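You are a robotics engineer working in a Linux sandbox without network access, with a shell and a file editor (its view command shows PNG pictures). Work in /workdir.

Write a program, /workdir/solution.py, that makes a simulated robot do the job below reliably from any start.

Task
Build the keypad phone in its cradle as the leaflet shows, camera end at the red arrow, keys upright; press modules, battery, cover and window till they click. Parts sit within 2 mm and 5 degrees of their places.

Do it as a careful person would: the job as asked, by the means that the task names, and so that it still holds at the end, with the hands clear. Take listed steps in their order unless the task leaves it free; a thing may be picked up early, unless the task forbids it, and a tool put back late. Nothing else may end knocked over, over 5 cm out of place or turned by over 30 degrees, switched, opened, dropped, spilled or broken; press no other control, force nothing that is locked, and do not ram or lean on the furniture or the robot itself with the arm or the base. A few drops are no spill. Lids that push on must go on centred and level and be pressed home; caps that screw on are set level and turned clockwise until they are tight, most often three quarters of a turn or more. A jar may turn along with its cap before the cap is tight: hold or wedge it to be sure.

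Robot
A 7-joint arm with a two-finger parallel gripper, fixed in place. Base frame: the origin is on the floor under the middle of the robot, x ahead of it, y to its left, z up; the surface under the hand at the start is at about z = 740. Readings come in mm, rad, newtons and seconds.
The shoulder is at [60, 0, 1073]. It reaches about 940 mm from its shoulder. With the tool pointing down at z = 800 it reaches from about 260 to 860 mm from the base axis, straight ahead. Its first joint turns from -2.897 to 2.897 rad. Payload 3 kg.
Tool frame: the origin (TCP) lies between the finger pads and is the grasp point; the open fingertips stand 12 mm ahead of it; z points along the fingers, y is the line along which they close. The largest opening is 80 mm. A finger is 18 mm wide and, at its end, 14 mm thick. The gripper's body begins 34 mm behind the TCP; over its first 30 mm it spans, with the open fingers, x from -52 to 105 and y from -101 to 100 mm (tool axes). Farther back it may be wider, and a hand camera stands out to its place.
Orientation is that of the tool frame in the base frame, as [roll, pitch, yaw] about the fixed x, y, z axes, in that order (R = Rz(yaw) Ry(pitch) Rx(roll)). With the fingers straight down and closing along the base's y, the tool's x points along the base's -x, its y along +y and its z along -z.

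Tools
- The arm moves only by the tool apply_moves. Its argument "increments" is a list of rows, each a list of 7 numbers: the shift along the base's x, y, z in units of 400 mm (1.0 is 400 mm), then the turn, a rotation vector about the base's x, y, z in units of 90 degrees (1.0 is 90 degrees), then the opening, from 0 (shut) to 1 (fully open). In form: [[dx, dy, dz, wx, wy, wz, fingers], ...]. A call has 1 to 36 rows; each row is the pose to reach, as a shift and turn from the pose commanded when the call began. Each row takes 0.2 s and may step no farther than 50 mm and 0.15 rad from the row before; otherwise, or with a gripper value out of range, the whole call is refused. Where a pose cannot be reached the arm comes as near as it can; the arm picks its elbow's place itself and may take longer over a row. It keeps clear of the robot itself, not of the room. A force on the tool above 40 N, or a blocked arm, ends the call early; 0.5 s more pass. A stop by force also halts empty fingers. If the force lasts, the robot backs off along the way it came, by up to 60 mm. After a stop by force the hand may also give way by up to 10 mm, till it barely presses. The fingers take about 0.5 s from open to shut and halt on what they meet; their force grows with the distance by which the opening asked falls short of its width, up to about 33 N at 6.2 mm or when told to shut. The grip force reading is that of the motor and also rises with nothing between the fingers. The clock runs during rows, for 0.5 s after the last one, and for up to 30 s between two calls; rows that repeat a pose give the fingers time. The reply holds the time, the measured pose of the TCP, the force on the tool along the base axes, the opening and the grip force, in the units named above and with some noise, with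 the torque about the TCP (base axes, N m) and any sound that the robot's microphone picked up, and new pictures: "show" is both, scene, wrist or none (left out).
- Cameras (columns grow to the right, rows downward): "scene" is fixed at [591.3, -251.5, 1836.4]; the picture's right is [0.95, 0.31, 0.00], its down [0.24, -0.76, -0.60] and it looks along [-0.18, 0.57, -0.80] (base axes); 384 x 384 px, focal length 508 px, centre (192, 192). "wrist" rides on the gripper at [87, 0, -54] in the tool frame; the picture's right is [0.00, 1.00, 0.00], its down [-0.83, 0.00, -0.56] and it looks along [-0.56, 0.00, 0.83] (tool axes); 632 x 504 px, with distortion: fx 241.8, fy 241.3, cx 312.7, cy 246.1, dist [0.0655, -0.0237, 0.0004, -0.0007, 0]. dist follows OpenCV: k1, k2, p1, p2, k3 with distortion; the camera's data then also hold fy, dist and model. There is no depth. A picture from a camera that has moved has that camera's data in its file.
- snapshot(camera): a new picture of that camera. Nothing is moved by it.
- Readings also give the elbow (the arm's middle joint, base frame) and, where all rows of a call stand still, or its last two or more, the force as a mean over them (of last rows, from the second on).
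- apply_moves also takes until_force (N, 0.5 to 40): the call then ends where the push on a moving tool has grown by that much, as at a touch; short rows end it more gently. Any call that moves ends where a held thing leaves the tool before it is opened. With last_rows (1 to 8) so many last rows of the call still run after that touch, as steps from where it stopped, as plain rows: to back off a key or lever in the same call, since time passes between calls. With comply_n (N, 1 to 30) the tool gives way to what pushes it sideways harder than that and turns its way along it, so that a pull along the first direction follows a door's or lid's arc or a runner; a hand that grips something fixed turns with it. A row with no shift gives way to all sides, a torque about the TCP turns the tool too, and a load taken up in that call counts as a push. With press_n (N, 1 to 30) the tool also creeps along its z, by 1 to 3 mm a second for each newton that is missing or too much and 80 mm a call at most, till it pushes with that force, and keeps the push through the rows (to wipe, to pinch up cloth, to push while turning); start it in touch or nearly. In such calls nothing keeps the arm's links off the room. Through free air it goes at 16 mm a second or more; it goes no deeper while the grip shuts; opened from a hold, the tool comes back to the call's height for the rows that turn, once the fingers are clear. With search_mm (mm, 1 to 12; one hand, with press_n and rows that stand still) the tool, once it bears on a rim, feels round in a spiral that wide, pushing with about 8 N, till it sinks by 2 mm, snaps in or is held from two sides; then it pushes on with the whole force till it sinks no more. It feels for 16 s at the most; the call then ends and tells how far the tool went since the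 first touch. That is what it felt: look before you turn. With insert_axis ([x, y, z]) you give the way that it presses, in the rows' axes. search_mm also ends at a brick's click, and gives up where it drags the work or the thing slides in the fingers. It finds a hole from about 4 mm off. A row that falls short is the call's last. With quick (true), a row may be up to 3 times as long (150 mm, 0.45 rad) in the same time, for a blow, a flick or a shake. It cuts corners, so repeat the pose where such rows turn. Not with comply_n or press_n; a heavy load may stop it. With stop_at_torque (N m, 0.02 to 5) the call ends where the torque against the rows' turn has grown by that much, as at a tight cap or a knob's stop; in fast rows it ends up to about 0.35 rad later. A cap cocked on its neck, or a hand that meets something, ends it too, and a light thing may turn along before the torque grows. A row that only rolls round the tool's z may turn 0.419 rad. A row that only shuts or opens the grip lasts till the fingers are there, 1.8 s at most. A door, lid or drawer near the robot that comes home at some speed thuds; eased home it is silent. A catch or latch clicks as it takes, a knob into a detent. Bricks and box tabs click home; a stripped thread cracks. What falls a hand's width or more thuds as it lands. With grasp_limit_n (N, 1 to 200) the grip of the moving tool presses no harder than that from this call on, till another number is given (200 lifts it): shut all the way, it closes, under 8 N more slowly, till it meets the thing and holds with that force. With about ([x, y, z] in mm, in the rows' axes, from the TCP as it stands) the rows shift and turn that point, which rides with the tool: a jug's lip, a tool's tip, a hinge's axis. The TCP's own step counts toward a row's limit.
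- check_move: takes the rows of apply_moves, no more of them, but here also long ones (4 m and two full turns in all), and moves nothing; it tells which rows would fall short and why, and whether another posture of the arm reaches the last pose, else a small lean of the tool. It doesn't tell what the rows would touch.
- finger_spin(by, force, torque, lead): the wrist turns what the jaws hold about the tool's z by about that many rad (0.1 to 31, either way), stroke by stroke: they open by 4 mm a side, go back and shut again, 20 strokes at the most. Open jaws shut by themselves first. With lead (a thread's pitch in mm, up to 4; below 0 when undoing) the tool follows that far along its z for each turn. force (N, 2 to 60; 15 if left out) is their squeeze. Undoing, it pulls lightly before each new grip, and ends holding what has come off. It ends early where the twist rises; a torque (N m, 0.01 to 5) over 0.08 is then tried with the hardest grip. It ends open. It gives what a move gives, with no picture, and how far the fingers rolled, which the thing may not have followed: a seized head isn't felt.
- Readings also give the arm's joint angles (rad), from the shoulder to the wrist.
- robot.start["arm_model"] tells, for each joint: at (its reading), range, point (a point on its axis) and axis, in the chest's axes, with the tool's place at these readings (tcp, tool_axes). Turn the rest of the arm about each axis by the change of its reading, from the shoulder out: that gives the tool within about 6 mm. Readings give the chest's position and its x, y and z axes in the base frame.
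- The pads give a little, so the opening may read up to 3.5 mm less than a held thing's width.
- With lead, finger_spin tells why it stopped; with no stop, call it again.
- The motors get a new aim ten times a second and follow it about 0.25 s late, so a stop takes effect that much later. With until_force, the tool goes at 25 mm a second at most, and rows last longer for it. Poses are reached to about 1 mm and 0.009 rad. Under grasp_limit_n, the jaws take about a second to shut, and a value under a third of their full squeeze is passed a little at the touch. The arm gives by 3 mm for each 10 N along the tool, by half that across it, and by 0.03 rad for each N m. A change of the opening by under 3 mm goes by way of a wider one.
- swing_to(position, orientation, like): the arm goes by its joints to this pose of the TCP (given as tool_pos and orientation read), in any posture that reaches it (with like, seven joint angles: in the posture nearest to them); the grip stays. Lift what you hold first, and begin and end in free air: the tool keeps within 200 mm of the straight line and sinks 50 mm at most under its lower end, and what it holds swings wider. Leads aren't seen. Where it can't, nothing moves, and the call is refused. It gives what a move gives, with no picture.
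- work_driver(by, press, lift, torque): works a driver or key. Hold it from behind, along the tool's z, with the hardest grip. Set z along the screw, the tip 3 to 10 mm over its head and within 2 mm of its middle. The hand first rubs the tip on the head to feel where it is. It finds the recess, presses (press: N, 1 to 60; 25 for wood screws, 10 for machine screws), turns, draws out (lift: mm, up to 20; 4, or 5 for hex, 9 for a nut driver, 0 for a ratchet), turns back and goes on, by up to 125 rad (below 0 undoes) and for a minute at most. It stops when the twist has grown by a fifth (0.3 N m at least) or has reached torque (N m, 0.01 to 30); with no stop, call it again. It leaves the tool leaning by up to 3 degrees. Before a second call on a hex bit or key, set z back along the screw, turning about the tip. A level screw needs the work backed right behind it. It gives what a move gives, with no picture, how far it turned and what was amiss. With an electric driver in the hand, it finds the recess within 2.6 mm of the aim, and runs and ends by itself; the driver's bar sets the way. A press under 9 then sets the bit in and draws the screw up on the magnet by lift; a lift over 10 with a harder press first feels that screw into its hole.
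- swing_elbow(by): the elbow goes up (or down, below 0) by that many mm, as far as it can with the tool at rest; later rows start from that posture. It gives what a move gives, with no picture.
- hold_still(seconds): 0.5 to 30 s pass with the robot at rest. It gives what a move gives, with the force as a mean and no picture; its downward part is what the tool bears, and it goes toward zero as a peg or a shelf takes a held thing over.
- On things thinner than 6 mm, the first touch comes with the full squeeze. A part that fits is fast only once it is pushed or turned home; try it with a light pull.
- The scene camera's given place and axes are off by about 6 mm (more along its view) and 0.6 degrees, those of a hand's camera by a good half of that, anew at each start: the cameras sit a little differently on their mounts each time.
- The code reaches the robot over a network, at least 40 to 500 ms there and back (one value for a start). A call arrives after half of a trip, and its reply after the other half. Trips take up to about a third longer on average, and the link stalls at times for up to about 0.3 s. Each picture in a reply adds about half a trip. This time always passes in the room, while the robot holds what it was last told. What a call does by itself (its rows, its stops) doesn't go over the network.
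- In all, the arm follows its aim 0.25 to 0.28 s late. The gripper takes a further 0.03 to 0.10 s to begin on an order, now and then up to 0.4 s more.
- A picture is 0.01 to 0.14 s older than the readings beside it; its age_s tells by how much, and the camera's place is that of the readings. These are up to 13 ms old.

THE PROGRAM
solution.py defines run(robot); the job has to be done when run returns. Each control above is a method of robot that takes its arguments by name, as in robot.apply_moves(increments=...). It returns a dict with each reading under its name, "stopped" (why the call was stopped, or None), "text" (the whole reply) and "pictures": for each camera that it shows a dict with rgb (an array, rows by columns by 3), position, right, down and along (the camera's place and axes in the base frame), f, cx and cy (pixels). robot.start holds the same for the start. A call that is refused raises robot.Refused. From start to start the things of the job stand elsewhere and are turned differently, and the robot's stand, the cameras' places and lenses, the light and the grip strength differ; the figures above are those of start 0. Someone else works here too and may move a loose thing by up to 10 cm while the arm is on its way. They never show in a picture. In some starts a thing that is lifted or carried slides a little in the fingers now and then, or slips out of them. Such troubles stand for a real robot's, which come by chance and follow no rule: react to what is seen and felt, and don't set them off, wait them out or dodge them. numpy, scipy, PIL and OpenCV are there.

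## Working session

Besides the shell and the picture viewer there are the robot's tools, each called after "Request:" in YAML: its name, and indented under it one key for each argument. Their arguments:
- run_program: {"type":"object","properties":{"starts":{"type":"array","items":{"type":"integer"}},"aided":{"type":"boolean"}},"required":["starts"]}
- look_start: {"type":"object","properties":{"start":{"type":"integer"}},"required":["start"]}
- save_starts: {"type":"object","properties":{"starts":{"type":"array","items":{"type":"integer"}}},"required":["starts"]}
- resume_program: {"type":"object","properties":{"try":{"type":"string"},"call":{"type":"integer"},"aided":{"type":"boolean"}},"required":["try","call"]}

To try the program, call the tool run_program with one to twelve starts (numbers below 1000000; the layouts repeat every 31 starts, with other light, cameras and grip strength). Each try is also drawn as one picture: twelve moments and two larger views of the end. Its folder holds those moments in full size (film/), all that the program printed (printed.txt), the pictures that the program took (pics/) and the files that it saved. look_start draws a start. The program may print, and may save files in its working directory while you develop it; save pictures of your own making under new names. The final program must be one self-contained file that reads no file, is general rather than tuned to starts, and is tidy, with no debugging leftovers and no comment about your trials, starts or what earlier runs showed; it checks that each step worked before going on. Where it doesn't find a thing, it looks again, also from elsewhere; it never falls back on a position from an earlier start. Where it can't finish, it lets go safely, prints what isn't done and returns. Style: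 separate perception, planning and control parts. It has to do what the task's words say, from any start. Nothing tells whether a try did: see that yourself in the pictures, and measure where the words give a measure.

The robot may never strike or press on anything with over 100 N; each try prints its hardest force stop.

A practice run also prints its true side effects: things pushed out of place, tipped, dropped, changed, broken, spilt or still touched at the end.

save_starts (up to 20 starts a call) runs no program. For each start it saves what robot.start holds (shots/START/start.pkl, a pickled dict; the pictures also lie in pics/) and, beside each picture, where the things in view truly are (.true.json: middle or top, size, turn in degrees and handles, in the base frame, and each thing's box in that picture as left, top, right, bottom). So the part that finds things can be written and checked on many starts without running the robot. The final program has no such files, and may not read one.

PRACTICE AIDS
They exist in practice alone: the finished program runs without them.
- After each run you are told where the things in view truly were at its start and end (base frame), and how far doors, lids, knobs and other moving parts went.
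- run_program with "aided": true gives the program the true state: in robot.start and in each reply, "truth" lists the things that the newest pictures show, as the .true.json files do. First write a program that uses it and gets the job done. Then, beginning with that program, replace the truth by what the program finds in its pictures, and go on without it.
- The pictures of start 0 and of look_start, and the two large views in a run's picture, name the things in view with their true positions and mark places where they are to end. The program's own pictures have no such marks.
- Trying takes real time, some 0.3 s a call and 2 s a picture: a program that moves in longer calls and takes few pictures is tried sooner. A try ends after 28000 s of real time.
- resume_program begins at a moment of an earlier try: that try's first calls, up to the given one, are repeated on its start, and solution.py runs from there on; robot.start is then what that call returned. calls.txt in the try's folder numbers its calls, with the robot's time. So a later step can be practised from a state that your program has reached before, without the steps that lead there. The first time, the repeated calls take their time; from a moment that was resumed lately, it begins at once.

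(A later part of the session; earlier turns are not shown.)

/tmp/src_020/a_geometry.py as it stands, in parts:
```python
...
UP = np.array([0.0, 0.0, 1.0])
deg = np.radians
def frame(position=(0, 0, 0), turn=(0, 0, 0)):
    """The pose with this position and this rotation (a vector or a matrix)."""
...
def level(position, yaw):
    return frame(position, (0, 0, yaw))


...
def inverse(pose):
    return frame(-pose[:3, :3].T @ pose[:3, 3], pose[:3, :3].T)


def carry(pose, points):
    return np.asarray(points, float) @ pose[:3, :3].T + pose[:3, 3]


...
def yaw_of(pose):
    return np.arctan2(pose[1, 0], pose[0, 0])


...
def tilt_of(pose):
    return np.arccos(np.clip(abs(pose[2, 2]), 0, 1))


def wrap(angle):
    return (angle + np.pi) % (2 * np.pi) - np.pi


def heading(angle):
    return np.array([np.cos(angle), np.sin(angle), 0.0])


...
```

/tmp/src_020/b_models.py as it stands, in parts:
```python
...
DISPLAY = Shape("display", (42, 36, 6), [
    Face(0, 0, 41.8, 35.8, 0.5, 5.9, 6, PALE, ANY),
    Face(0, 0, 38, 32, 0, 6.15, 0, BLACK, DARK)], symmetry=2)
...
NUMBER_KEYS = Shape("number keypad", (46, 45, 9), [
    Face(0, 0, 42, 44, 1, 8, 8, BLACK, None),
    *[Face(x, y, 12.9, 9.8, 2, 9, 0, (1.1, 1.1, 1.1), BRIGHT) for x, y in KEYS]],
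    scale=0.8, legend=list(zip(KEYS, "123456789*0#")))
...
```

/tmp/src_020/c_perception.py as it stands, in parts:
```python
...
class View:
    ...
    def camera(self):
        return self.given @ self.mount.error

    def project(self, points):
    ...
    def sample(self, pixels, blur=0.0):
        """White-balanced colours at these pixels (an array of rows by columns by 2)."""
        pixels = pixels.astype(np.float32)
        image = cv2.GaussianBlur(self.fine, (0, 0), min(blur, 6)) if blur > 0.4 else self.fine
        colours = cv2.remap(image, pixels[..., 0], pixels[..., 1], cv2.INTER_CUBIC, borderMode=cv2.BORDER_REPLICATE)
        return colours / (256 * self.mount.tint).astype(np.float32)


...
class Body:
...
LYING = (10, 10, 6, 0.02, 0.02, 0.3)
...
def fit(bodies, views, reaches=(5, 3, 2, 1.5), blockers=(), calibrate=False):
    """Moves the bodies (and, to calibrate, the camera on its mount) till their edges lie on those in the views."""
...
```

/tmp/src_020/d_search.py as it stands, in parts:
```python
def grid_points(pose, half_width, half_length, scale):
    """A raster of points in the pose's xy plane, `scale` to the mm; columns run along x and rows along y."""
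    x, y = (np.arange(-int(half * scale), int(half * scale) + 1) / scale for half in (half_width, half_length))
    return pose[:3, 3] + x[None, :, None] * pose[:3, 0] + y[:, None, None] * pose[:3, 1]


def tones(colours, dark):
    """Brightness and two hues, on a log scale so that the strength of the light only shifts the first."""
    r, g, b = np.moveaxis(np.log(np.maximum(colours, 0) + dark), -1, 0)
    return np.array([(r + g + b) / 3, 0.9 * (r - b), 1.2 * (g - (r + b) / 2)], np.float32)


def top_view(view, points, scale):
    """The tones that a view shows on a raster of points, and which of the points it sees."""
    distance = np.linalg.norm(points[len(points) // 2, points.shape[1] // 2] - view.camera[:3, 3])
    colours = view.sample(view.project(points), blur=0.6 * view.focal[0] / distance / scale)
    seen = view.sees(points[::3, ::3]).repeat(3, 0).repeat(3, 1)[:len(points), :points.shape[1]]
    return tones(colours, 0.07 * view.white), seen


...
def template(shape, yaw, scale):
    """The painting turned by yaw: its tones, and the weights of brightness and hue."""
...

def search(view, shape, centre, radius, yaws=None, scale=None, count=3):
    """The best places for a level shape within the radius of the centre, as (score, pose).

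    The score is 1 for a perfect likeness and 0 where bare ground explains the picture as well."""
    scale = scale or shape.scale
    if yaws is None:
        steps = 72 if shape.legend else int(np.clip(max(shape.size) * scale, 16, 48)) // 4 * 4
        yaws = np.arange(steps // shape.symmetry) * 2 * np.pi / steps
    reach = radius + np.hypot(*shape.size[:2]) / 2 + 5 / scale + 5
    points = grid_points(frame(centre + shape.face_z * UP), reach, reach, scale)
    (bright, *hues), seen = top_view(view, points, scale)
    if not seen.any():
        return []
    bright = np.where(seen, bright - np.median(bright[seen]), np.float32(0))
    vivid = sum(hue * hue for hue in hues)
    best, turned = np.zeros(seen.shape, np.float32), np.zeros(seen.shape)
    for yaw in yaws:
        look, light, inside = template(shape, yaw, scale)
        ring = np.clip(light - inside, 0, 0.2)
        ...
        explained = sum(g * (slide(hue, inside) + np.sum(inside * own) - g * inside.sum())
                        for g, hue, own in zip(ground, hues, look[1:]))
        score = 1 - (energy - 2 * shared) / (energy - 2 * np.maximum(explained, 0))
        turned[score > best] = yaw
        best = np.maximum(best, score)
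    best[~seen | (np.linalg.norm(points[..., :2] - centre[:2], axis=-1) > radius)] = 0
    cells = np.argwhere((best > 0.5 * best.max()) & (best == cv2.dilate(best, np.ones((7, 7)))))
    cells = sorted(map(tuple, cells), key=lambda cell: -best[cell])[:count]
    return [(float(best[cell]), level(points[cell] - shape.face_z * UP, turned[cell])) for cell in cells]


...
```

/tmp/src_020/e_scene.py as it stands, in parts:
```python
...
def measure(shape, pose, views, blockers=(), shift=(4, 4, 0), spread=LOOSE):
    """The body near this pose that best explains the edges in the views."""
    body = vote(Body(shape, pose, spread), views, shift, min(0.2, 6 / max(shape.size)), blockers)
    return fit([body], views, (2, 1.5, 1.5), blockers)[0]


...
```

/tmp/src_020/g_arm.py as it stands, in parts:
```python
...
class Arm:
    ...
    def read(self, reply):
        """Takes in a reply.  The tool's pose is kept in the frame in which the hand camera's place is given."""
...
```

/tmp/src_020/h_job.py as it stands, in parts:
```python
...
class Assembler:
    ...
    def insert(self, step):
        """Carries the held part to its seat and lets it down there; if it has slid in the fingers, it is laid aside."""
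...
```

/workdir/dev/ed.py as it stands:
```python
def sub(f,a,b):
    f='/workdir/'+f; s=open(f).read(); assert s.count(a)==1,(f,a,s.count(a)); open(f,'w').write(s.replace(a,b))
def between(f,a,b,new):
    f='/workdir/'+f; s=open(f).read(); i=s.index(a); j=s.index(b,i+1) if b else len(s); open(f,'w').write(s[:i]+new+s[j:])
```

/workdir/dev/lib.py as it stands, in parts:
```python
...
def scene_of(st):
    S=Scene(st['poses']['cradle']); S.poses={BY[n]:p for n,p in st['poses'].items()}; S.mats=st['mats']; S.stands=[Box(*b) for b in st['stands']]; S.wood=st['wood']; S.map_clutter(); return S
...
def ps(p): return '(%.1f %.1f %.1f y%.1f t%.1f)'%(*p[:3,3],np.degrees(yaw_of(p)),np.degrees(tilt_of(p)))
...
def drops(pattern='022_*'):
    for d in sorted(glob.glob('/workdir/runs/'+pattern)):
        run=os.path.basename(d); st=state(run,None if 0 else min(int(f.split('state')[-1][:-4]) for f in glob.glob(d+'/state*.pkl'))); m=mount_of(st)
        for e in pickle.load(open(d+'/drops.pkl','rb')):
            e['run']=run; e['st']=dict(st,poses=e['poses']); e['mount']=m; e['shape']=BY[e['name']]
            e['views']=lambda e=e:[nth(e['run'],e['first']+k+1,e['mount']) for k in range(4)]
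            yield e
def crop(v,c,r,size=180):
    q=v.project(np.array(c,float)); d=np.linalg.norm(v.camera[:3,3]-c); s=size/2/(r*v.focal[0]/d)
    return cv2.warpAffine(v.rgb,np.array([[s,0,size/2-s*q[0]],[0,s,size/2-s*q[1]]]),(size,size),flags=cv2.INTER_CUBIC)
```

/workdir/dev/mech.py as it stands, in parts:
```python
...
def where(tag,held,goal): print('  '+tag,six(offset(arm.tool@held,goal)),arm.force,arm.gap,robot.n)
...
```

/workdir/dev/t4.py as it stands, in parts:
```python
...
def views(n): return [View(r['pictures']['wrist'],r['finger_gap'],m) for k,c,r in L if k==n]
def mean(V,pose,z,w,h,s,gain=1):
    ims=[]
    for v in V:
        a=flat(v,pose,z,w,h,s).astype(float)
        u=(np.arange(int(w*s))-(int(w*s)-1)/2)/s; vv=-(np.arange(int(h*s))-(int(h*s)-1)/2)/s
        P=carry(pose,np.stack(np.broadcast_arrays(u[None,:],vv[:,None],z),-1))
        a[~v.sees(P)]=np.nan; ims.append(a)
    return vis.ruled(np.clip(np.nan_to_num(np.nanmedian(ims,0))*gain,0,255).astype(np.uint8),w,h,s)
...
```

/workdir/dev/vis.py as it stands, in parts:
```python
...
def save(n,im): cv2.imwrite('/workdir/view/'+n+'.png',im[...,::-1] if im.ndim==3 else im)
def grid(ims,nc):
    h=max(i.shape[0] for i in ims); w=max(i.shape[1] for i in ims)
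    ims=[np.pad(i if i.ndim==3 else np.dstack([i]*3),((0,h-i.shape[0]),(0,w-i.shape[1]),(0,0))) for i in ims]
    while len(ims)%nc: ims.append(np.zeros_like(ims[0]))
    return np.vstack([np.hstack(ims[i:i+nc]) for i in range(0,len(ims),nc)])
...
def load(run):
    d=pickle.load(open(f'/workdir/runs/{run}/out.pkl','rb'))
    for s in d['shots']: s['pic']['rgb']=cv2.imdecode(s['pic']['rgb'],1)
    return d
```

View /workdir/view/a.png

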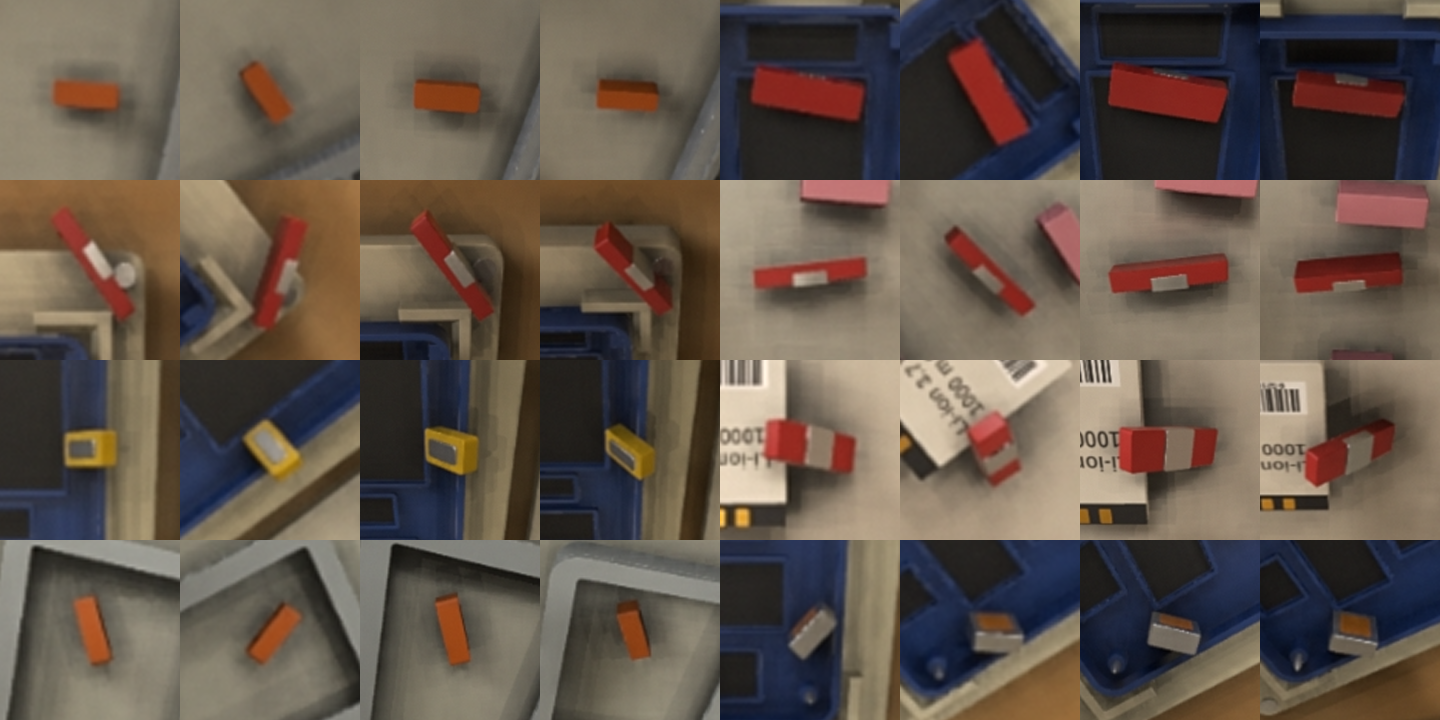

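```bash
cd /workdir; export OMP_NUM_THREADS=1 OPENBLAS_NUM_THREADS=1; cp -r src /tmp/src_021; python - <<'E'
import sys; sys.path.insert(0,'dev')
from ed import *
sub('src/d_search.py','''def search(view, shape, centre, radius, yaws=None, scale=None, count=3):
    """The best places for a level shape within the radius of the centre, as (score, pose).

    The score''','''def search(view, shape, centre, radius, yaws=None, scale=None, count=3, slope=(0, 0, 0)):
    """The best places for a shape within the radius of the centre, as (score, pose); it lies level or at the slope.

    The score''')
sub('src/d_search.py','''    reach = radius + np.hypot(*shape.size[:2]) / 2 + 5 / scale + 5
    points = grid_points(frame(centre + shape.face_z * UP), reach, reach, scale)
''','''    plane = frame(centre + shape.face_z * UP, slope)
    ray = plane[:3, 3] - view.camera[:3, 3]
    margin = np.hypot(*shape.size[:2]) / 2 + 5 / scale + 5
    reach = radius * np.linalg.norm(ray) / max(-ray @ plane[:3, 2], 0.4 * np.linalg.norm(ray)) + margin
    points = grid_points(plane, reach, reach, scale)
    points -= (points[..., 2:] - plane[2, 3]) * ray / ray[2]
''')
sub('src/d_search.py','''    return [(float(best[cell]), level(points[cell] - shape.face_z * UP, turned[cell])) for cell in cells]''',
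'''    return [(float(best[cell]), frame(points[cell], slope) @ level(-shape.face_z * UP, turned[cell])) for cell in cells]''')
E
cat > dev/new.py <<'E'
def carry_all(poses, points):
    return points @ poses[:, :3, :3].transpose(0, 2, 1) + poses[:, None, :3, 3]

def climb(score, poses, pivot, shift, turn, rounds=12, brood=32):
    chance, poses = np.random.default_rng(0), np.array(poses)
    def stepped(poses, steps):
        motions = np.tile(np.eye(4), (*steps.shape[:2], 1, 1))
        motions[..., :3, :3] = Rotation.from_rotvec(turn * steps[..., 3:].reshape(-1, 3)).as_matrix().reshape(*steps.shape[:2], 3, 3)
        motions[..., :3, 3] = shift * steps[..., :3] + pivot - motions[..., :3, :3] @ pivot
        return poses[:, None] @ motions
    for size in np.geomspace(1, 0.12, rounds):
        steps = size * chance.normal(size=(len(poses), brood, 6))
        values = score(stepped(poses, steps).reshape(-1, 4, 4)).reshape(len(poses), brood)
        elite = np.take_along_axis(steps, np.argsort(-values)[:, :4, None], 1)
        trials = stepped(poses, np.stack([0 * elite[:, 0], elite[:, 0], elite.mean(1)], 1))
        values = score(trials.reshape(-1, 4, 4)).reshape(len(poses), 3)
        order = np.argsort(-values.max(1))[:max(int(0.75 * len(poses)), 2)]
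        poses, values = trials[order, values.argmax(1)[order]], values.max(1)[order]
    return values[0], poses[0]

def likeness(views, shape, near, scale=None):
    scale = scale or shape.scale
    look, light, inside = template(shape, 0.0, scale)
    cells = np.argwhere(light > 0.05)
    cells = tuple(cells[np.random.default_rng(0).permutation(len(cells))[:700]].T)
    points = np.c_[(np.transpose(cells)[:, ::-1] - np.array(light.shape[::-1]) // 2) / scale, np.full(len(cells[0]), shape.face_z)]
    look, light, inside = look[(slice(None), *cells)], light[cells], inside[cells]
    ring = np.clip(light - inside, 0, 0.2)
    pictures = []
    for view in views:
        blur = 0.6 * view.focal[0] / np.linalg.norm(near - view.camera[:3, 3]) / scale
        pictures.append(np.moveaxis(tones(cv2.GaussianBlur(view.rgb / view.mount.tint.astype(np.float32), (0, 0), blur), 0.07 * view.white), 0, -1).copy())
    def score(poses):
        total = weights = 0
        for view, picture in zip(views, pictures):
            pixels = view.project(carry_all(poses, points)).astype(np.float32)
            seen = cv2.remap(picture, pixels, None, cv2.INTER_LINEAR, borderMode=cv2.BORDER_REPLICATE)
            bright = seen[..., 0] - (seen[..., 0] @ light / light.sum())[:, None]
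            ground = (ring @ seen[..., 1:] / ring.sum())[:, None]
            hue, own = seen[..., 1:] - ground, look[1:].T - ground
            miss = (bright - look[0]) ** 2 @ light + np.sum((hue - own) ** 2, -1) @ inside
            energy = (bright ** 2 + look[0] ** 2) @ light + np.sum(hue ** 2 + own ** 2, -1) @ inside
            ray = view.camera[:3, 3] - poses[:, :3, 3]
            weight = np.maximum(np.sum(ray * poses[:, :3, 2], 1) / np.linalg.norm(ray, axis=1) - 0.2, 1e-3)
            total, weights = total + weight * (1 - miss / energy), weights + weight
        return total / (weights + 0.05)
    return score

SLOPES = [deg(t) * heading(a) for t, n in ((28, 6), (52, 10)) for a in np.arange(n) * 2 * np.pi / n]
def guesses(view, shape, centre, radius):
    found = search(view, shape, centre, radius, count=4)
    for slope in SLOPES:
        if np.linalg.norm(slope) * shape.size[0] < 45 :
            found += search(view, shape, centre + UP * 0.3 * np.linalg.norm(slope) * shape.size[0], radius, count=2, slope=slope)
    return sorted(found, key=lambda f: -f[0])
E
cat > dev/t35.py <<'E'
from lib import *
exec(open('new.py').read())
import time
for e in drops():
    sh=e['shape']; t=e['truth']
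    if max(sh.size)<30: continue
    S=scene_of(e['st']); vs=e['views'](); t0=time.time()
    c=np.r_[e['path'][max(e['k']-1,0)][:2,3],S.table+10]
    g=guesses(vs[0],sh,c,70); t1=time.time()
    mid=lambda p:carry(p,(0,0,sh.size[2]/2))
    err=lambda p:np.linalg.norm(mid(p)[:2]-t['centre'][:2])
    rank=[i for i,(s,p) in enumerate(g) if err(p)<8][:1]
    sc=likeness(vs[1:],sh,np.array(t['centre']))
    v,p=climb(sc,[p for s,p in g[:12]],sh.face_z*UP,3,min(.2,8/max(sh.size)))
    b=measure(sh,p,vs[1:],(),(1,1,1)); p2=b.pose
    dy=lambda p:np.degrees(wrap((yaw_of(p)-deg(t['yaw']))*sh.symmetry)/sh.symmetry)
    bad=err(p2)>1.8 or abs(dy(p2))>4 or abs(np.degrees(tilt_of(p2))-t['tilt'])>3 or abs(mid(p2)[2]-t['centre'][2])>1.7
    if bad or v<.6 or b.match<.6: print(e['run'][-2:],sh.name[-7:],'t%d'%t['tilt'],'rank',rank,'%.2f'%g[0][0],'v%.2f m%.2f'%(v,b.match),'err %.1f/%.1f dz %.1f dyaw %.0f tilt %.0f/%.0f'%(err(p),err(p2),mid(p2)[2]-t['centre'][2],dy(p2),np.degrees(tilt_of(p)),np.degrees(tilt_of(p2))),'%.1fs %.1fs'%(t1-t0,time.time()-t1),'BAD'*bad)
E
cd dev; time python t35.py
```

```text
Traceback (most recent call last):
  File "/workdir/dev/t35.py", line 18, in <module>
    if bad or v<.6 or b.match<.6: print(e['run'][-2:],sh.name[-7:],'t%d'%t['tilt'],'rank',rank,'%.2f'%g[0][0],'v%.2f m%.2f'%(v,b.match),'err %.1f/%.1f dz %.1f dyaw %.0f tilt %.0f/%.0f'%(err(p),err(p2),mid(p2)[2]-t['centre'][2],dy(p2),np.degrees(tilt_of(p)),np.degrees(tilt_of(p2))),'%.1fs %.1fs'%(t1-t0,time.time()-t1),'BAD'*bad)
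                                                                                                                                                                                                                                                                                                                               ~~~~~^~~~
TypeError: can't multiply sequence by non-int of type 'numpy.bool'

real	0m14.247s
user	0m13.895s
sys	0m0.581s
```

```bash
cd /workdir/dev; export OMP_NUM_THREADS=1 OPENBLAS_NUM_THREADS=1; sed -i "s/'BAD'\*bad/'BAD'*int(bad)/" t35.py; time python t35.py 2>&1 | cut -c1-200
```

```text
31 display t32 rank [0] 0.74 v0.64 m0.32 err 2.4/2.3 dz -0.6 dyaw -1 tilt 17/18 2.0s 1.3s BAD
31 t cover t3 rank [0] 0.20 v0.26 m0.26 err 47.4/47.6 dz -3.1 dyaw -87 tilt 17/16 3.7s 1.5s BAD
33 n board t25 rank [0] 0.79 v0.76 m0.32 err 0.7/1.4 dz -0.2 dyaw 1 tilt 28/28 1.2s 1.4s 
35 display t0 rank [] 0.49 v0.67 m0.53 err 4.8/4.5 dz -3.2 dyaw -87 tilt 13/13 2.2s 1.4s BAD
35  keypad t23 rank [0] 0.48 v0.58 m1.00 err 1.2/1.0 dz 0.0 dyaw -0 tilt 21/23 17.6s 1.3s 
35 t cover t6 rank [3] 0.16 v0.20 m0.92 err 1.8/1.8 dz 0.3 dyaw 0 tilt 2/6 4.0s 1.5s BAD
37  keypad t0 rank [0] 0.31 v0.69 m1.00 err 0.5/0.8 dz 0.0 dyaw -180 tilt 4/0 23.6s 1.5s BAD
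37 t cover t2 rank [0] 0.20 v0.40 m0.96 err 0.4/0.9 dz -1.2 dyaw -0 tilt 3/2 3.7s 1.3s 
37  window t2 rank [1] 0.37 v0.37 m0.31 err 8.3/7.6 dz -11.9 dyaw 1 tilt 53/52 2.0s 1.3s BAD
39 display t9 rank [0] 0.72 v0.63 m0.33 err 3.9/4.3 dz 16.2 dyaw -77 tilt 44/44 2.5s 1.6s BAD
39  keypad t5 rank [0] 0.36 v0.57 m0.98 err 0.8/0.9 dz 0.3 dyaw 0 tilt 4/5 24.9s 1.7s 
39 t cover t19 rank [0] 0.26 v0.29 m0.98 err 1.8/0.9 dz -0.5 dyaw -0 tilt 23/19 4.4s 1.6s 
42  keypad t27 rank [0] 0.41 v0.58 m0.95 err 0.7/0.8 dz -0.1 dyaw 0 tilt 27/27 26.4s 1.6s 
42 t cover t11 rank [0] 0.27 v0.40 m0.44 err 4.2/4.0 dz -4.8 dyaw -1 tilt 16/16 3.2s 1.4s BAD
44 display t18 rank [0] 0.88 v0.75 m0.33 err 6.1/7.3 dz 18.9 dyaw -65 tilt 58/58 2.4s 1.4s BAD
44  keypad t0 rank [0] 0.36 v0.44 m0.99 err 0.5/0.6 dz 0.9 dyaw -0 tilt 2/1 20.2s 1.6s 
44 t cover t19 rank [0] 0.25 v0.56 m0.98 err 2.2/1.5 dz -0.4 dyaw 0 tilt 12/18 4.0s 1.3s 
44  window t19 rank [0] 0.37 v0.40 m0.47 err 4.4/4.6 dz -0.5 dyaw 89 tilt 19/18 2.2s 1.3s BAD
46 display t25 rank [0] 0.81 v0.72 m0.45 err 2.8/2.2 dz 5.5 dyaw 0 tilt 21/22 2.3s 1.4s BAD
46 t cover t16 rank [0] 0.15 v0.15 m0.42 err 4.2/3.8 dz -5.7 dyaw 176 tilt 25/25 3.7s 1.4s BAD
48 display t14 rank [0] 0.80 v0.59 m0.99 err 0.9/1.0 dz 0.1 dyaw 0 tilt 6/14 1.9s 1.5s 
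48 t cover t10 rank [2] 0.14 v0.38 m0.16 err 59.6/58.8 dz -16.7 dyaw 174 tilt 12/12 3.7s 1.4s BAD
50 t cover t5 rank [1] 0.20 v0.30 m0.23 err 43.7/43.0 dz -9.7 dyaw -92 tilt 20/20 4.2s 1.4s BAD
real	8m32.591s
user	8m32.668s
sys	0m5.442s
```

```bash
cd /workdir; export OMP_NUM_THREADS=1 OPENBLAS_NUM_THREADS=1; python - <<'E'
import sys; sys.path.insert(0,'dev')
from ed import *
sub('src/d_search.py',"steps = 72 if shape.legend else int(np.clip(max(shape.size) * scale, 16, 48)) // 4 * 4","steps = int(np.clip(max(shape.size) * scale, 16, 48)) // 4 * 4")
E
cat > dev/t36.py <<'E'
from lib import *
exec(open('new.py').read())
import time
NUMBER_KEYS.scale=.6
out={}
for i,e in enumerate(drops()):
    sh=e['shape']; t=e['truth']
    if max(sh.size)<30 or i%2!=int(sys.argv[1]): continue
    S=scene_of(e['st']); vs=e['views'](); t0=time.time()
    c=np.r_[e['path'][max(e['k']-1,0)][:2,3],S.table+10]
    out[i]=guesses(vs[0],sh,c,70)
    if sh is NUMBER_KEYS: print('%.1f'%(time.time()-t0),t['centre'],t['tilt'],[('%.2f'%s,ps(p)) for s,p in out[i][:1]])
pickle.dump(out,open('/tmp/guess%s.pkl'%sys.argv[1],'wb'))
E
cd dev; (python t36.py 0 & python t36.py 1; wait) 2>&1 | cut -c1-200
```

```text
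4.6 [429.0, 351.0, 758.0] 23 [('0.40', '(434.4 354.9 758.0 y-46.7 t28.0)')]
5.1 [420.0, 442.0, 758.0] 23 [('0.36', '(421.6 443.1 757.6 y-46.7 t28.0)')]
5.6 [502.0, 420.0, 765.0] 0 [('0.29', '(498.9 417.2 758.2 y-46.7 t28.0)')]
5.9 [356.0, 497.0, 762.0] 5 [('0.27', '(354.9 495.5 750.0 y-45.0 t0.0)')]
5.4 [464.0, 528.0, 767.0] 4 [('0.42', '(463.4 528.0 749.8 y-45.0 t0.0)')]
5.1 [519.0, 422.0, 744.0] 0 [('0.23', '(577.9 428.6 765.3 y116.3 t52.0)')]
4.9 [392.0, 534.0, 762.0] 5 [('0.26', '(390.7 532.8 750.1 y-45.0 t0.0)')]
4.7 [492.0, 517.0, 760.0] 27 [('0.31', '(488.1 501.1 766.1 y-64.5 t52.0)')]
5.6 [323.0, 531.0, 767.0] 17 [('0.25', '(321.9 533.3 749.8 y-45.0 t0.0)')]
```

```bash
cd /workdir; export OMP_NUM_THREADS=1 OPENBLAS_NUM_THREADS=1; cat >> dev/new.py <<'E'

def edginess(views, shape, near, width):
    pick = np.random.default_rng(0).permutation(len(shape.points))[:200]
    points, normals, contrasts = shape.points[pick], shape.normals[pick], shape.contrasts[pick].astype(np.float32)
    pairs = np.vstack([points - width * normals, points + width * normals])
    pictures = [cv2.GaussianBlur(view.rgb / view.mount.tint.astype(np.float32), (0, 0),
                0.7 * width * view.focal[0] / np.linalg.norm(near - view.camera[:3, 3])) for view in views]
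    def score(poses):
        total = 0
        for view, picture in zip(views, pictures):
            pixels = view.project(carry_all(poses, pairs)).astype(np.float32)
            inner, outer = np.split(cv2.remap(picture, pixels, None, cv2.INTER_LINEAR, borderMode=cv2.BORDER_REPLICATE), 2, 1)
            fall = (inner - outer) / ((inner + outer).mean(-1, keepdims=True) / 2 + 40)
            response = np.where(contrasts.any(1), np.sum(fall * contrasts, -1), np.linalg.norm(fall, axis=-1))
            total = total + np.tanh(response / 0.3).mean(1)
        return total / len(views)
    return score
E
cat > dev/t35.py <<'E'
from lib import *
exec(open('new.py').read())
import time
G={**pickle.load(open('/tmp/guess0.pkl','rb')),**pickle.load(open('/tmp/guess1.pkl','rb'))}
mode=sys.argv[1]; nb=0
for i,e in enumerate(drops()):
    sh=e['shape']; t=e['truth']
    if max(sh.size)<30: continue
    vs=e['views'](); t1=time.time(); g=G[i]; near=np.array(t['centre'])
    mid=lambda p:carry(p,(0,0,sh.size[2]/2))
    err=lambda p:np.linalg.norm(mid(p)[:2]-t['centre'][:2])
    rank=[i for i,(s,p) in enumerate(g) if err(p)<8][:1]
    V=vs[1:]; P=[p for s,p in g[:16]]; piv=sh.face_z*UP; tn=min(.2,8/max(sh.size))
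    if mode=='a':
        ps_=[climb(edginess(V,sh,near,2),P[k::4],piv,3,tn,8)[1] for k in range(4)]
    if mode=='b':
        L=likeness(V,sh,near); E=edginess(V,sh,near,1.5)
        ps_=[climb(lambda q:L(q)+2*E(q),P[k::4],piv,3,tn,8)[1] for k in range(4)]
    E=edginess(V,sh,near,.9)
    ps_=[climb(E,[p],piv,1.5,tn/2,8)[1] for p in ps_]
    bs=sorted([fit([Body(sh,p,(5,5,5,.3,.3,.3))],V,(4,3,2,1.5))[0] for p in ps_],key=lambda b:-b.match); b=bs[0]; p2=b.pose
    sy=max(sh.symmetry,2*(sh is NUMBER_KEYS))
    dy=lambda p:np.degrees(wrap((yaw_of(p)-deg(t['yaw']))*sy)/sy)
    bad=err(p2)>2 or abs(dy(p2))>4 or abs(np.degrees(tilt_of(p2))-t['tilt'])>3 or abs(mid(p2)[2]-t['centre'][2])>1.7; nb+=bad
    if bad or b.match<.6: print(mode,e['run'][-2:],sh.name[-7:],'t%d'%t['tilt'],'rank',rank,'%.2f'%g[0][0],'m%.2f'%(b.match),'err %.1f dz %.1f dyaw %.0f tilt %.0f'%(err(p2),mid(p2)[2]-t['centre'][2],dy(p2),np.degrees(tilt_of(p2))),'%.1fs'%(time.time()-t1),'BAD'*int(bad))
print(mode,nb)
E
cd dev; (python t35.py a > /tmp/a.txt & python t35.py b > /tmp/b.txt; wait) 2>&1 | cut -c1-200; cat /tmp/a.txt /tmp/b.txt
```

```text
a 33 n board t25 rank [0] 0.79 m0.28 err 2.8 dz -5.5 dyaw -2 tilt 9 2.3s BAD
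a 35 display t0 rank [] 0.49 m0.45 err 6.2 dz 1.6 dyaw -88 tilt 31 2.1s BAD
a 37 t cover t2 rank [0] 0.20 m0.56 err 3.8 dz -11.8 dyaw 0 tilt 26 2.1s BAD
a 37  window t2 rank [1] 0.37 m0.41 err 43.2 dz -15.2 dyaw -10 tilt 21 2.1s BAD
a 39 display t9 rank [0] 0.72 m0.66 err 4.2 dz 0.0 dyaw 0 tilt 9 2.4s BAD
a 42 n board t2 rank [0] 0.87 m0.30 err 5.1 dz -8.2 dyaw -8 tilt 32 2.2s BAD
a 46 display t25 rank [0] 0.81 m0.55 err 1.3 dz 2.5 dyaw -1 tilt 18 2.1s BAD
a 48 t cover t10 rank [2] 0.14 m0.40 err 2.7 dz -8.3 dyaw -3 tilt 8 2.4s BAD
a 50 n board t5 rank [2] 0.76 m0.41 err 1.3 dz -8.0 dyaw -1 tilt 19 2.4s BAD
a 9
b 31 t cover t3 rank [0] 0.20 m0.50 err 2.7 dz -6.8 dyaw -1 tilt 19 3.9s BAD
b 33 n board t25 rank [0] 0.79 m0.59 err 0.7 dz 0.5 dyaw 0 tilt 25 3.8s 
b 35 display t0 rank [] 0.49 m0.48 err 8.6 dz 0.2 dyaw -90 tilt 2 3.8s BAD
b 37 n board t8 rank [0] 0.73 m0.52 err 1.2 dz -2.9 dyaw -0 tilt 20 4.2s BAD
b 37 t cover t2 rank [0] 0.20 m0.44 err 12.4 dz -5.8 dyaw 4 tilt 13 3.7s BAD
b 37  window t2 rank [1] 0.37 m0.42 err 43.3 dz -15.2 dyaw -10 tilt 21 3.4s BAD
b 46 display t25 rank [0] 0.81 m0.55 err 1.2 dz 2.3 dyaw -1 tilt 18 3.4s BAD
b 48 t cover t10 rank [2] 0.14 m0.47 err 3.2 dz -7.8 dyaw -4 tilt 11 3.9s BAD
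b 50 t cover t5 rank [1] 0.20 m0.50 err 2.4 dz -5.2 dyaw -1 tilt 13 4.1s BAD
b 8
```

```bash
cd /workdir; export OMP_NUM_THREADS=1 OPENBLAS_NUM_THREADS=1; cat >> dev/new.py <<'E'

def climb(score, pose, pivot, spread, rounds=7, brood=100):
    chance, centre = np.random.default_rng(0), carry(pose, pivot)
    mean, shape = np.zeros(6), np.diag(np.square(spread))
    for _ in range(rounds):
        steps = chance.multivariate_normal(mean, shape, brood, method='cholesky'); steps[0] = mean
        poses = np.tile(pose, (brood, 1, 1))
        poses[:, :3, :3] = Rotation.from_rotvec(steps[:, 3:]).as_matrix() @ pose[:3, :3]
        poses[:, :3, 3] = centre + steps[:, :3] - poses[:, :3, :3] @ pivot
        values = score(poses)
        elite = steps[np.argsort(-values)[:brood // 8]]
        shape = 0.2 * shape + 0.8 * (elite - mean).T @ (elite - mean) / len(elite)
        mean = elite.mean(0)
    return values.max(), poses[values.argmax()]
E
python - <<'E'
s=open('/workdir/dev/t35.py').read()
a=s.index("    V=vs[1:]"); b=s.index("    bs=sorted")
s=s[:a]+'''    V=vs[1:]; piv=sh.face_z*UP; P=[p for s,p in g if tilt_of(p)<.01][:3]+[p for s,p in g if tilt_of(p)>.01][:4]
    sp=np.array([2.5,2.5,7,.2,.2,.1]); E=edginess(V,sh,near,2 if mode=='a' else 1.5)
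    if mode=='b': L=likeness(V,sh,near); E0=E; E=lambda q:L(q)+2*E0(q)
    ps_=sorted([climb(E,p,piv,sp,6) for p in P],key=lambda r:-r[0])[:4]
    E=edginess(V,sh,near,.9)
    ps_=[climb(E,p,piv,sp/2.5,5)[1] for _,p in ps_]
'''+s[b:]
open('/workdir/dev/t35.py','w').write(s)
E
cd dev; (python t35.py a > /tmp/a.txt & python t35.py b > /tmp/b.txt; wait) 2>&1 | cut -c1-200; cat /tmp/a.txt /tmp/b.txt
```

```text
a 31 display t32 rank [0] 0.74 m0.68 err 3.4 dz -0.5 dyaw -0 tilt 31 2.8s BAD
a 33 n board t25 rank [0] 0.79 m0.59 err 0.7 dz 0.5 dyaw 0 tilt 25 2.5s 
a 35 display t0 rank [] 0.49 m0.42 err 9.2 dz -17.9 dyaw -88 tilt 13 2.5s BAD
a 39 display t9 rank [0] 0.72 m0.43 err 2.5 dz 4.1 dyaw 4 tilt 12 2.3s BAD
a 46 display t25 rank [0] 0.81 m0.52 err 1.4 dz 1.8 dyaw -0 tilt 13 2.5s BAD
a 4
b 33 n board t25 rank [0] 0.79 m0.59 err 0.7 dz 0.5 dyaw 0 tilt 25 4.2s 
b 35 display t0 rank [] 0.49 m0.46 err 5.3 dz 0.4 dyaw -89 tilt 18 5.0s BAD
b 39 display t9 rank [0] 0.72 m0.41 err 2.4 dz 4.1 dyaw 4 tilt 12 4.9s BAD
b 46 display t25 rank [0] 0.81 m0.55 err 1.2 dz 2.3 dyaw -1 tilt 18 4.6s BAD
b 3
```

```bash
cd /workdir/dev; export OMP_NUM_THREADS=1 OPENBLAS_NUM_THREADS=1; cat > t34.py <<'E'
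from lib import *
ims=[]
for e in drops():
    t=e['truth']
    if e['shape'] is DISPLAY and e['run'][-2:] in ('31','35','39','46'):
        print(e['run'],t); vs=e['views']()
        ims+=[crop(v,t['centre'],42,170) for v in vs]
save('a',grid(ims,8))
E
python t34.py
```

```text
022_start31 {'name': 'display', 'centre': [490.0, 499.0, 754.0], 'size': [42.0, 36.0, 6.0], 'yaw': -37.0, 'tilt': 32, 'foot_top_z': [740.0, 769.0]}
022_start35 {'name': 'display', 'centre': [524.0, 356.0, 757.0], 'size': [42.0, 36.0, 6.0], 'yaw': -50.0, 'tilt': 0, 'foot_top_z': [754.0, 760.0]}
022_start39 {'name': 'display', 'centre': [469.0, 514.0, 746.0], 'size': [42.0, 36.0, 6.0], 'yaw': -45.0, 'tilt': 9, 'foot_top_z': [740.0, 752.0]}
022_start46 {'name': 'display', 'centre': [422.0, 491.0, 751.0], 'size': [42.0, 36.0, 6.0], 'yaw': -43.0, 'tilt': 25, 'foot_top_z': [740.0, 763.0]}
```

View /workdir/view/a.png

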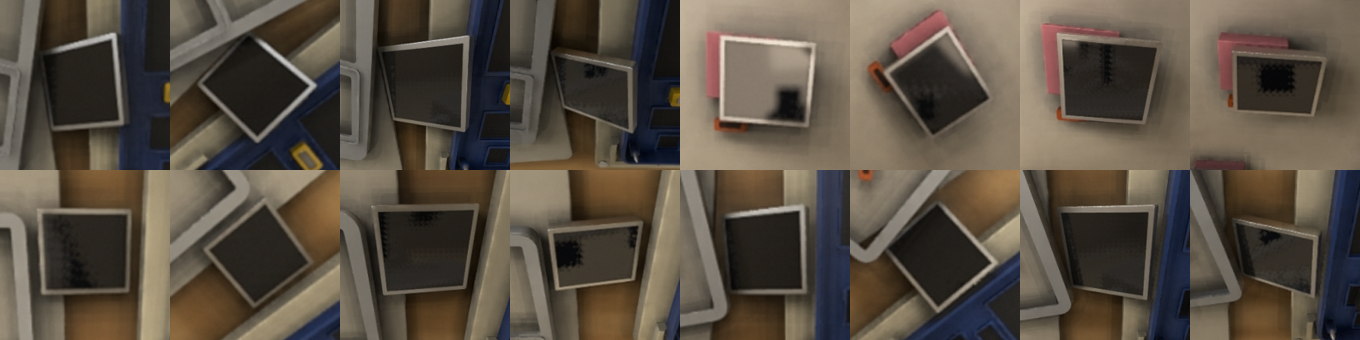

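```bash
cd /workdir; export OMP_NUM_THREADS=1 OPENBLAS_NUM_THREADS=1; python - <<'E'
import sys; sys.path.insert(0,'dev')
from ed import *
sub('dev/new.py',"total = total + np.tanh(response / 0.3).mean(1)","total = total + (np.tanh(response / 0.3) * np.where(contrasts.any(1), 1, 0.4)).mean(1)")
E
cat >> dev/new.py <<'E'

@lru_cache(maxsize=10)
def skin(shape):
    points, normals = [], []
    spacing = np.sqrt(2 * shape.size @ np.roll(shape.size, 1) / 400)
    for axis, side in product(range(3), (-1, 1)):
        rows = [(np.arange(n) + 0.5) / n - 0.5 for n in np.round(shape.size / spacing)]
        rows[axis] = [side / 2]
        face = np.array(list(product(*rows))) * shape.size + UP * shape.size[2] / 2
        points.append(face)
        normals.append(np.tile(np.eye(3)[axis] * side * np.prod(shape.size) / shape.size[axis] / len(face), (len(face), 1)))
    points, normals, mark = np.vstack(points), np.vstack(normals), shape.faces[1]
    return points, normals, (normals[:, 2] > 0) & (np.abs(points[:, :2]) < (mark.width / 2, mark.length / 2)).all(1)

BW=0.5
def standing_out(view, shape, picture, background):
    weights = np.array([BW, 1, 1], np.float32)
    picture, background = np.moveaxis(picture, 0, -1) * weights, background.T * weights
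    background = background[np.random.default_rng(0).permutation(len(background))[:300]]
    strange = cKDTree(background).query(picture, k=4)[0][..., -1] + 0.03
    colours = tones(np.array([face.colour for face in shape.faces]) * view.white * 0.9, 0.07 * view.white).T * weights
    unlike = np.maximum(np.linalg.norm(picture[..., None, :] - colours, axis=-1) - 0.1, 0) + 0.03
    return np.float32((strange[..., None] - unlike) / (strange[..., None] + unlike))
from scipy.spatial import cKDTree
def blobs(view, shape, centre, radius, count=3):
    points = grid_points(frame(centre), radius, radius, 1)
    picture, seen = top_view(view, points, 1)
    gain = standing_out(view, shape, picture, picture[:, seen]).max(-1) * seen
    gain = cv2.GaussianBlur(np.maximum(gain, 0), (0, 0), 0.35 * np.sqrt(shape.size[0] * shape.size[1]))
    cells = sorted(map(tuple, np.argwhere(gain == cv2.dilate(gain, np.ones((15, 15))))), key=lambda cell: -gain[cell])
    return [(float(gain[cell]), points[cell]) for cell in cells[:count]]

def evidence(views, shape, near):
    points, normals, marked = skin(shape)
    maps = []
    for view in views:
        density = view.focal[0] / np.linalg.norm(near - view.camera[:3, 3])
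        half = int((max(shape.size) / 2 + 18) * density)
        corner = view.project(near) - half
        spots = np.moveaxis(np.mgrid[:2 * half, :2 * half][::-1], 0, -1)
        picture = tones(view.sample(spots + corner), 0.07 * view.white)
        ring = np.linalg.norm(spots - half, axis=-1) > half - 8 * density
        maps.append((corner, standing_out(view, shape, picture, picture[:, ring])))
    def score(poses):
        total = area = 0
        for view, (corner, gain) in zip(views, maps):
            ray = view.camera[:3, 3] - near
            facing = np.maximum((ray / np.linalg.norm(ray)) @ poses[:, :3, :3] @ normals.T, 0)
            pixels = (view.project(carry_all(poses, points)) - corner).astype(np.float32)
            seen = cv2.remap(gain, pixels, None, cv2.INTER_LINEAR, borderValue=(-1, -1))
            total = total + np.sum(facing * np.where(marked, seen[..., 1], seen[..., 0]), 1)
        return total / len(views) / shape.size[0] / shape.size[1]
    score.maps=maps
    return score

def tumbled(shape, views, near):
    score, pivot, chance = evidence(views, shape, near), UP * shape.size[2] / 2, np.random.default_rng(0)
    ray = near - views[0].camera[:3, 3]
    poses = np.tile(np.eye(4), (2000, 1, 1))
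    poses[:, :3, :3] = Rotation.random(len(poses), random_state=0).as_matrix()
    poses[:, :3, 3] = near + ray / ray[2] * chance.uniform(-12, 12, (len(poses), 1)) - poses[:, :3, :3] @ pivot
    _, pose = climb(score, poses[score(poses).argmax()], pivot, (1.5, 1.5, 2, 0.3, 0.3, 0.3))
    rolls = [frame(turn=(k * np.pi / 2, 0, 0)) for k in range(4)] + [frame(turn=(0, k * np.pi / 2, 0)) for k in (-1, 1)]
    return sorted((climb(score, pose @ frame(pivot) @ roll @ frame(-pivot), pivot, (0.7, 0.7, 0.7, 0.25, 0.25, 0.25)) for roll in rolls), key=lambda found: -found[0])
E
cat > dev/t37.py <<'E'
from lib import *
exec(open('new.py').read())
import time
nb=0
for i,e in enumerate(drops()):
    sh=e['shape']; t=e['truth']
    if max(sh.size)>30: continue
    S=scene_of(e['st']); vs=e['views'](); t0=time.time()
    c=np.r_[e['path'][max(e['k']-1,0)][:2,3],S.table+13]
    B=blobs(vs[0],sh,c,70); rank=[i for i,(s,p) in enumerate(B) if np.linalg.norm(p[:2]-t['centre'][:2])<10][:1]
    if not rank: print(e['run'][-2:],sh.name[-7:],'t%d'%t['tilt'],'no blob',B[0][0],np.linalg.norm(c[:2]-t['centre'][:2])); continue
    R=tumbled(sh,vs,B[rank[0]][1]); v,p=R[0]
    mid=carry(p,(0,0,sh.size[2]/2)); tl=np.degrees(np.arccos(p[2,2])); dy=np.degrees(wrap((yaw_of(p)-deg(t['yaw']))*sh.symmetry)/sh.symmetry)
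    bad=np.linalg.norm(mid-t['centre'])>2.2 or abs(tl-t['tilt'])>12 or (abs(dy)>7 and t['tilt']<60); nb+=bad
    if bad or rank[0] or t['tilt']>10: print(e['run'][-2:],sh.name[-7:],'t%d'%t['tilt'],rank,'%.2f/%.2f'%(B[0][0],B[1][0]),'v%.2f %.2f'%(v,R[1][0]),(mid-t['centre']).round(1),'dyaw %.0f tilt %.0f %.1fs'%(dy,tl,time.time()-t0),'BAD'*int(bad))
print(nb)
E
cd dev; (python t35.py a > /tmp/a.txt & python t37.py > /tmp/b.txt; wait) 2>&1 | cut -c1-200; cat /tmp/a.txt /tmp/b.txt
```

```text
a 31 display t32 rank [0] 0.74 m0.60 err 1.8 dz 1.3 dyaw -1 tilt 26 2.8s BAD
a 33 n board t25 rank [0] 0.79 m0.59 err 0.7 dz 0.5 dyaw 0 tilt 25 2.4s 
a 35 display t0 rank [] 0.49 m0.48 err 5.3 dz 0.3 dyaw -89 tilt 19 2.5s BAD
a 39 display t9 rank [0] 0.72 m0.45 err 2.5 dz 4.1 dyaw 4 tilt 12 2.5s BAD
a 46 display t25 rank [0] 0.81 m0.52 err 1.5 dz 2.2 dyaw -1 tilt 14 2.3s BAD
a 4
31 camera t0 [2] 0.40/0.33 v0.35 0.35 [-1.2 10.2 -0.9] dyaw 15 tilt 135 2.6s BAD
31 ng port t0 no blob 0.267874538898468 5.554551577052878
31 n motor t0 no blob 0.4981009066104889 1.4196273737594252
31 arpiece t180 [2] 0.24/0.20 v0.58 0.57 [1.5 0.5 0.1] dyaw -0 tilt 89 3.0s BAD
33 camera t0 no blob 0.30718371272087097 9.85393465376974
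33 ng port t170 [0] 0.34/0.19 v0.58 0.58 [ 1.5  0.7 -0.3] dyaw -1 tilt 152 2.8s BAD
33 n motor t0 no blob 0.28281164169311523 1.883523765780817
33 arpiece t0 no blob 0.5251251459121704 0.580317221725877
35 camera t15 no blob 0.4458710849285126 11.340380713463054
35 ng port t90 no blob 0.3385530710220337 12.142352300159075
35 n motor t0 no blob 0.3273236155509949 5.930454799217199
35 arpiece t0 no blob 0.42975053191185 6.488805042460853
37 camera t0 [2] 0.45/0.27 v0.31 0.30 [1.6 1.6 1.5] dyaw -5 tilt 39 2.7s BAD
37 ng port t90 [1] 0.22/0.18 v0.04 0.02 [-0.1  0.   1.8] dyaw -2 tilt 81 2.9s 
37 n motor t0 no blob 0.4175426661968231 7.52924786245761
37 arpiece t0 no blob 0.11472775787115097 3.181322781718966
39 camera t0 no blob 0.4723416566848755 0.8589366815947858
39 ng port t0 no blob 0.22016990184783936 25.4664753456898
39 n motor t53 no blob 0.38384702801704407 1.6015769016582044
39 arpiece t13 [1] 0.34/0.24 v0.04 0.03 [ 0.4 -0.1 -0.7] dyaw -7 tilt 6 3.1s BAD
42 camera t0 [0] 0.28/0.09 v0.23 0.23 [-5.5  7.1 -3. ] dyaw -4 tilt 103 2.6s BAD
42 ng port t43 [1] 0.22/0.19 v-0.00 -0.00 [ 3.9 -4.5 -1.6] dyaw -47 tilt 98 2.7s BAD
42 speaker t0 no blob 0.28880584239959717 7.1624629720457405
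42 n motor t0 no blob 0.34273114800453186 4.042999998131841
42 arpiece t0 no blob 0.42084959149360657 24.312583823249543
44 camera t0 no blob 0.5082456469535828 3.2279532271388987
44 ng port t0 [0] 0.23/0.23 v0.34 0.33 [ 1.5  1.5 -0.8] dyaw 0 tilt 11 2.8s BAD
44 speaker t0 no blob 0.43841031193733215 213.85608174655408
44 n motor t0 no blob 0.5020233392715454 1.9071059038185498
44 arpiece t0 no blob 0.13546334207057953 1.8814070436326318
46 camera t0 [2] 0.17/0.14 v0.16 0.16 [-0.  -1.   1.6] dyaw 0 tilt 3 2.6s 
46 ng port t0 no blob 0.2443932741880417 1.6981735917985854
46 n motor t0 no blob 0.3389585018157959 0.5887336096844505
46 arpiece t0 no blob 0.6219856142997742 20.58454817045974
48 camera t0 no blob 0.4881453514099121 1.5532604825046552
48 ng port t0 [1] 0.19/0.19 v0.24 0.23 [-0.5  0.9  0. ] dyaw 0 tilt 3 2.6s 
48 n motor t0 no blob 0.4826880097389221 0.49480925043327295
48 arpiece t90 no blob 0.5387066602706909 18.502819950838308
50 camera t90 [1] 0.50/0.27 v0.21 0.19 [-1.3  1.3  1.6] dyaw 1 tilt 110 2.5s BAD
50 ng port t0 no blob 0.22106090188026428 2.6904883764199496
50 n motor t0 no blob 0.3529738187789917 4.406304147148169
50 arpiece t0 no blob 0.4482593834400177 8.24161971317102
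9
```

```bash
cd /workdir/dev; export OMP_NUM_THREADS=1 OPENBLAS_NUM_THREADS=1; cat > t38.py <<'E'
from lib import *
exec(open('new.py').read())
from collections import defaultdict
D=defaultdict(list)
for e in drops():
    sh=e['shape']; t=e['truth']
    if max(sh.size)>30 or t['tilt']>0: continue
    vs=e['views'](); p=level([*t['centre'][:2],t['foot_top_z'][0]],deg(t['yaw'])); b=measure(sh,p,vs,(),(3,3,1),LYING)
    if b.match<.7: continue
    P,N,M=skin(sh); f=sh.faces[1]
    for v in (vs[0],vs[3]):
        T=tones(v.sample(v.project(carry(b.pose,P))[None]),.07*v.white)[:,0]; T[0]-=np.log(v.white)
        ray=carry(inverse(b.pose),v.camera[:3,3]); ray/=np.linalg.norm(ray); c=N@ray/np.linalg.norm(N,axis=1)
        for k,m in (('top',(N[:,2]>0)&~M),('mark',M),('side',(N[:,2]==0)&(c>.4))):
            if m.any(): D[sh,k].append(np.median(T[:,m],1))
for (sh,k),a in D.items(): print(sh.name[-7:],k,np.min(a,0),np.mean(a,0),np.max(a,0),'model',tones(np.array(sh.faces[k=='mark'].colour)*.9,.07))
E
python t38.py
```

```text
camera top [-0.4  -0.   -0.03] [-0.17  0.07 -0.01] [ 0.06  0.12 -0.  ] model [-0.23 -0.02 -0.01]
camera mark [-0.83  0.82  0.06] [-0.61  0.99  0.13] [-0.43  1.09  0.17] model [-0.8   1.37  0.26]
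camera side [-1.1   0.02  0.  ] [-0.82  0.12  0.02] [-0.61  0.54  0.11] model [-0.23 -0.02 -0.01]
ng port top [-0.91  0.72 -0.55] [-0.76  0.87 -0.51] [-0.55  0.98 -0.45] model [-0.95  1.18 -0.78]
ng port mark [-0.3  -0.05 -0.03] [-0.08  0.02 -0.01] [0.28 0.09 0.  ] model [-0.03  0.    0.  ]
ng port side [-1.25  0.4  -0.28] [-1.05  0.65 -0.24] [-0.91  0.98 -0.2 ] model [-0.95  1.18 -0.78]
speaker top [-1.45 -0.01 -0.03] [-1.15  0.03 -0.01] [0.1  0.08 0.01] model [-1.18 -0.08 -0.02]
speaker mark [-0.56 -0.07 -0.03] [-0.36 -0.02 -0.02] [0.1  0.02 0.01] model [-0.32 -0.02 -0.01]
speaker side [-1.75 -0.06 -0.04] [-1.44  0.01 -0.01] [0.1  0.1  0.01] model [-1.18 -0.08 -0.02]
n motor top [-0.64  0.63  0.24] [-0.38  0.77  0.32] [-0.13  0.95  0.42] model [-0.71  1.77  0.95]
n motor mark [-0.51 -0.03 -0.02] [-0.22  0.06  0.01] [0.07 0.11 0.02] model [-0.13  0.    0.  ]
n motor side [-1.32  0.98  0.46] [-1.04  1.13  0.54] [-0.83  1.22  0.59] model [-0.71  1.77  0.95]
arpiece top [-1.14  0.55 -0.11] [-0.66  0.81 -0.06] [-0.5   1.03 -0.02] model [-0.82  1.44  0.03]
arpiece mark [-1.69  0.16 -0.1 ] [-1.28  0.43 -0.06] [-1.08  0.63  0.  ] model [-1.18 -0.08 -0.02]
arpiece side [-1.46  0.05 -0.03] [-1.11  0.8   0.01] [-0.77  1.25  0.1 ] model [-0.82  1.44  0.03]
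```

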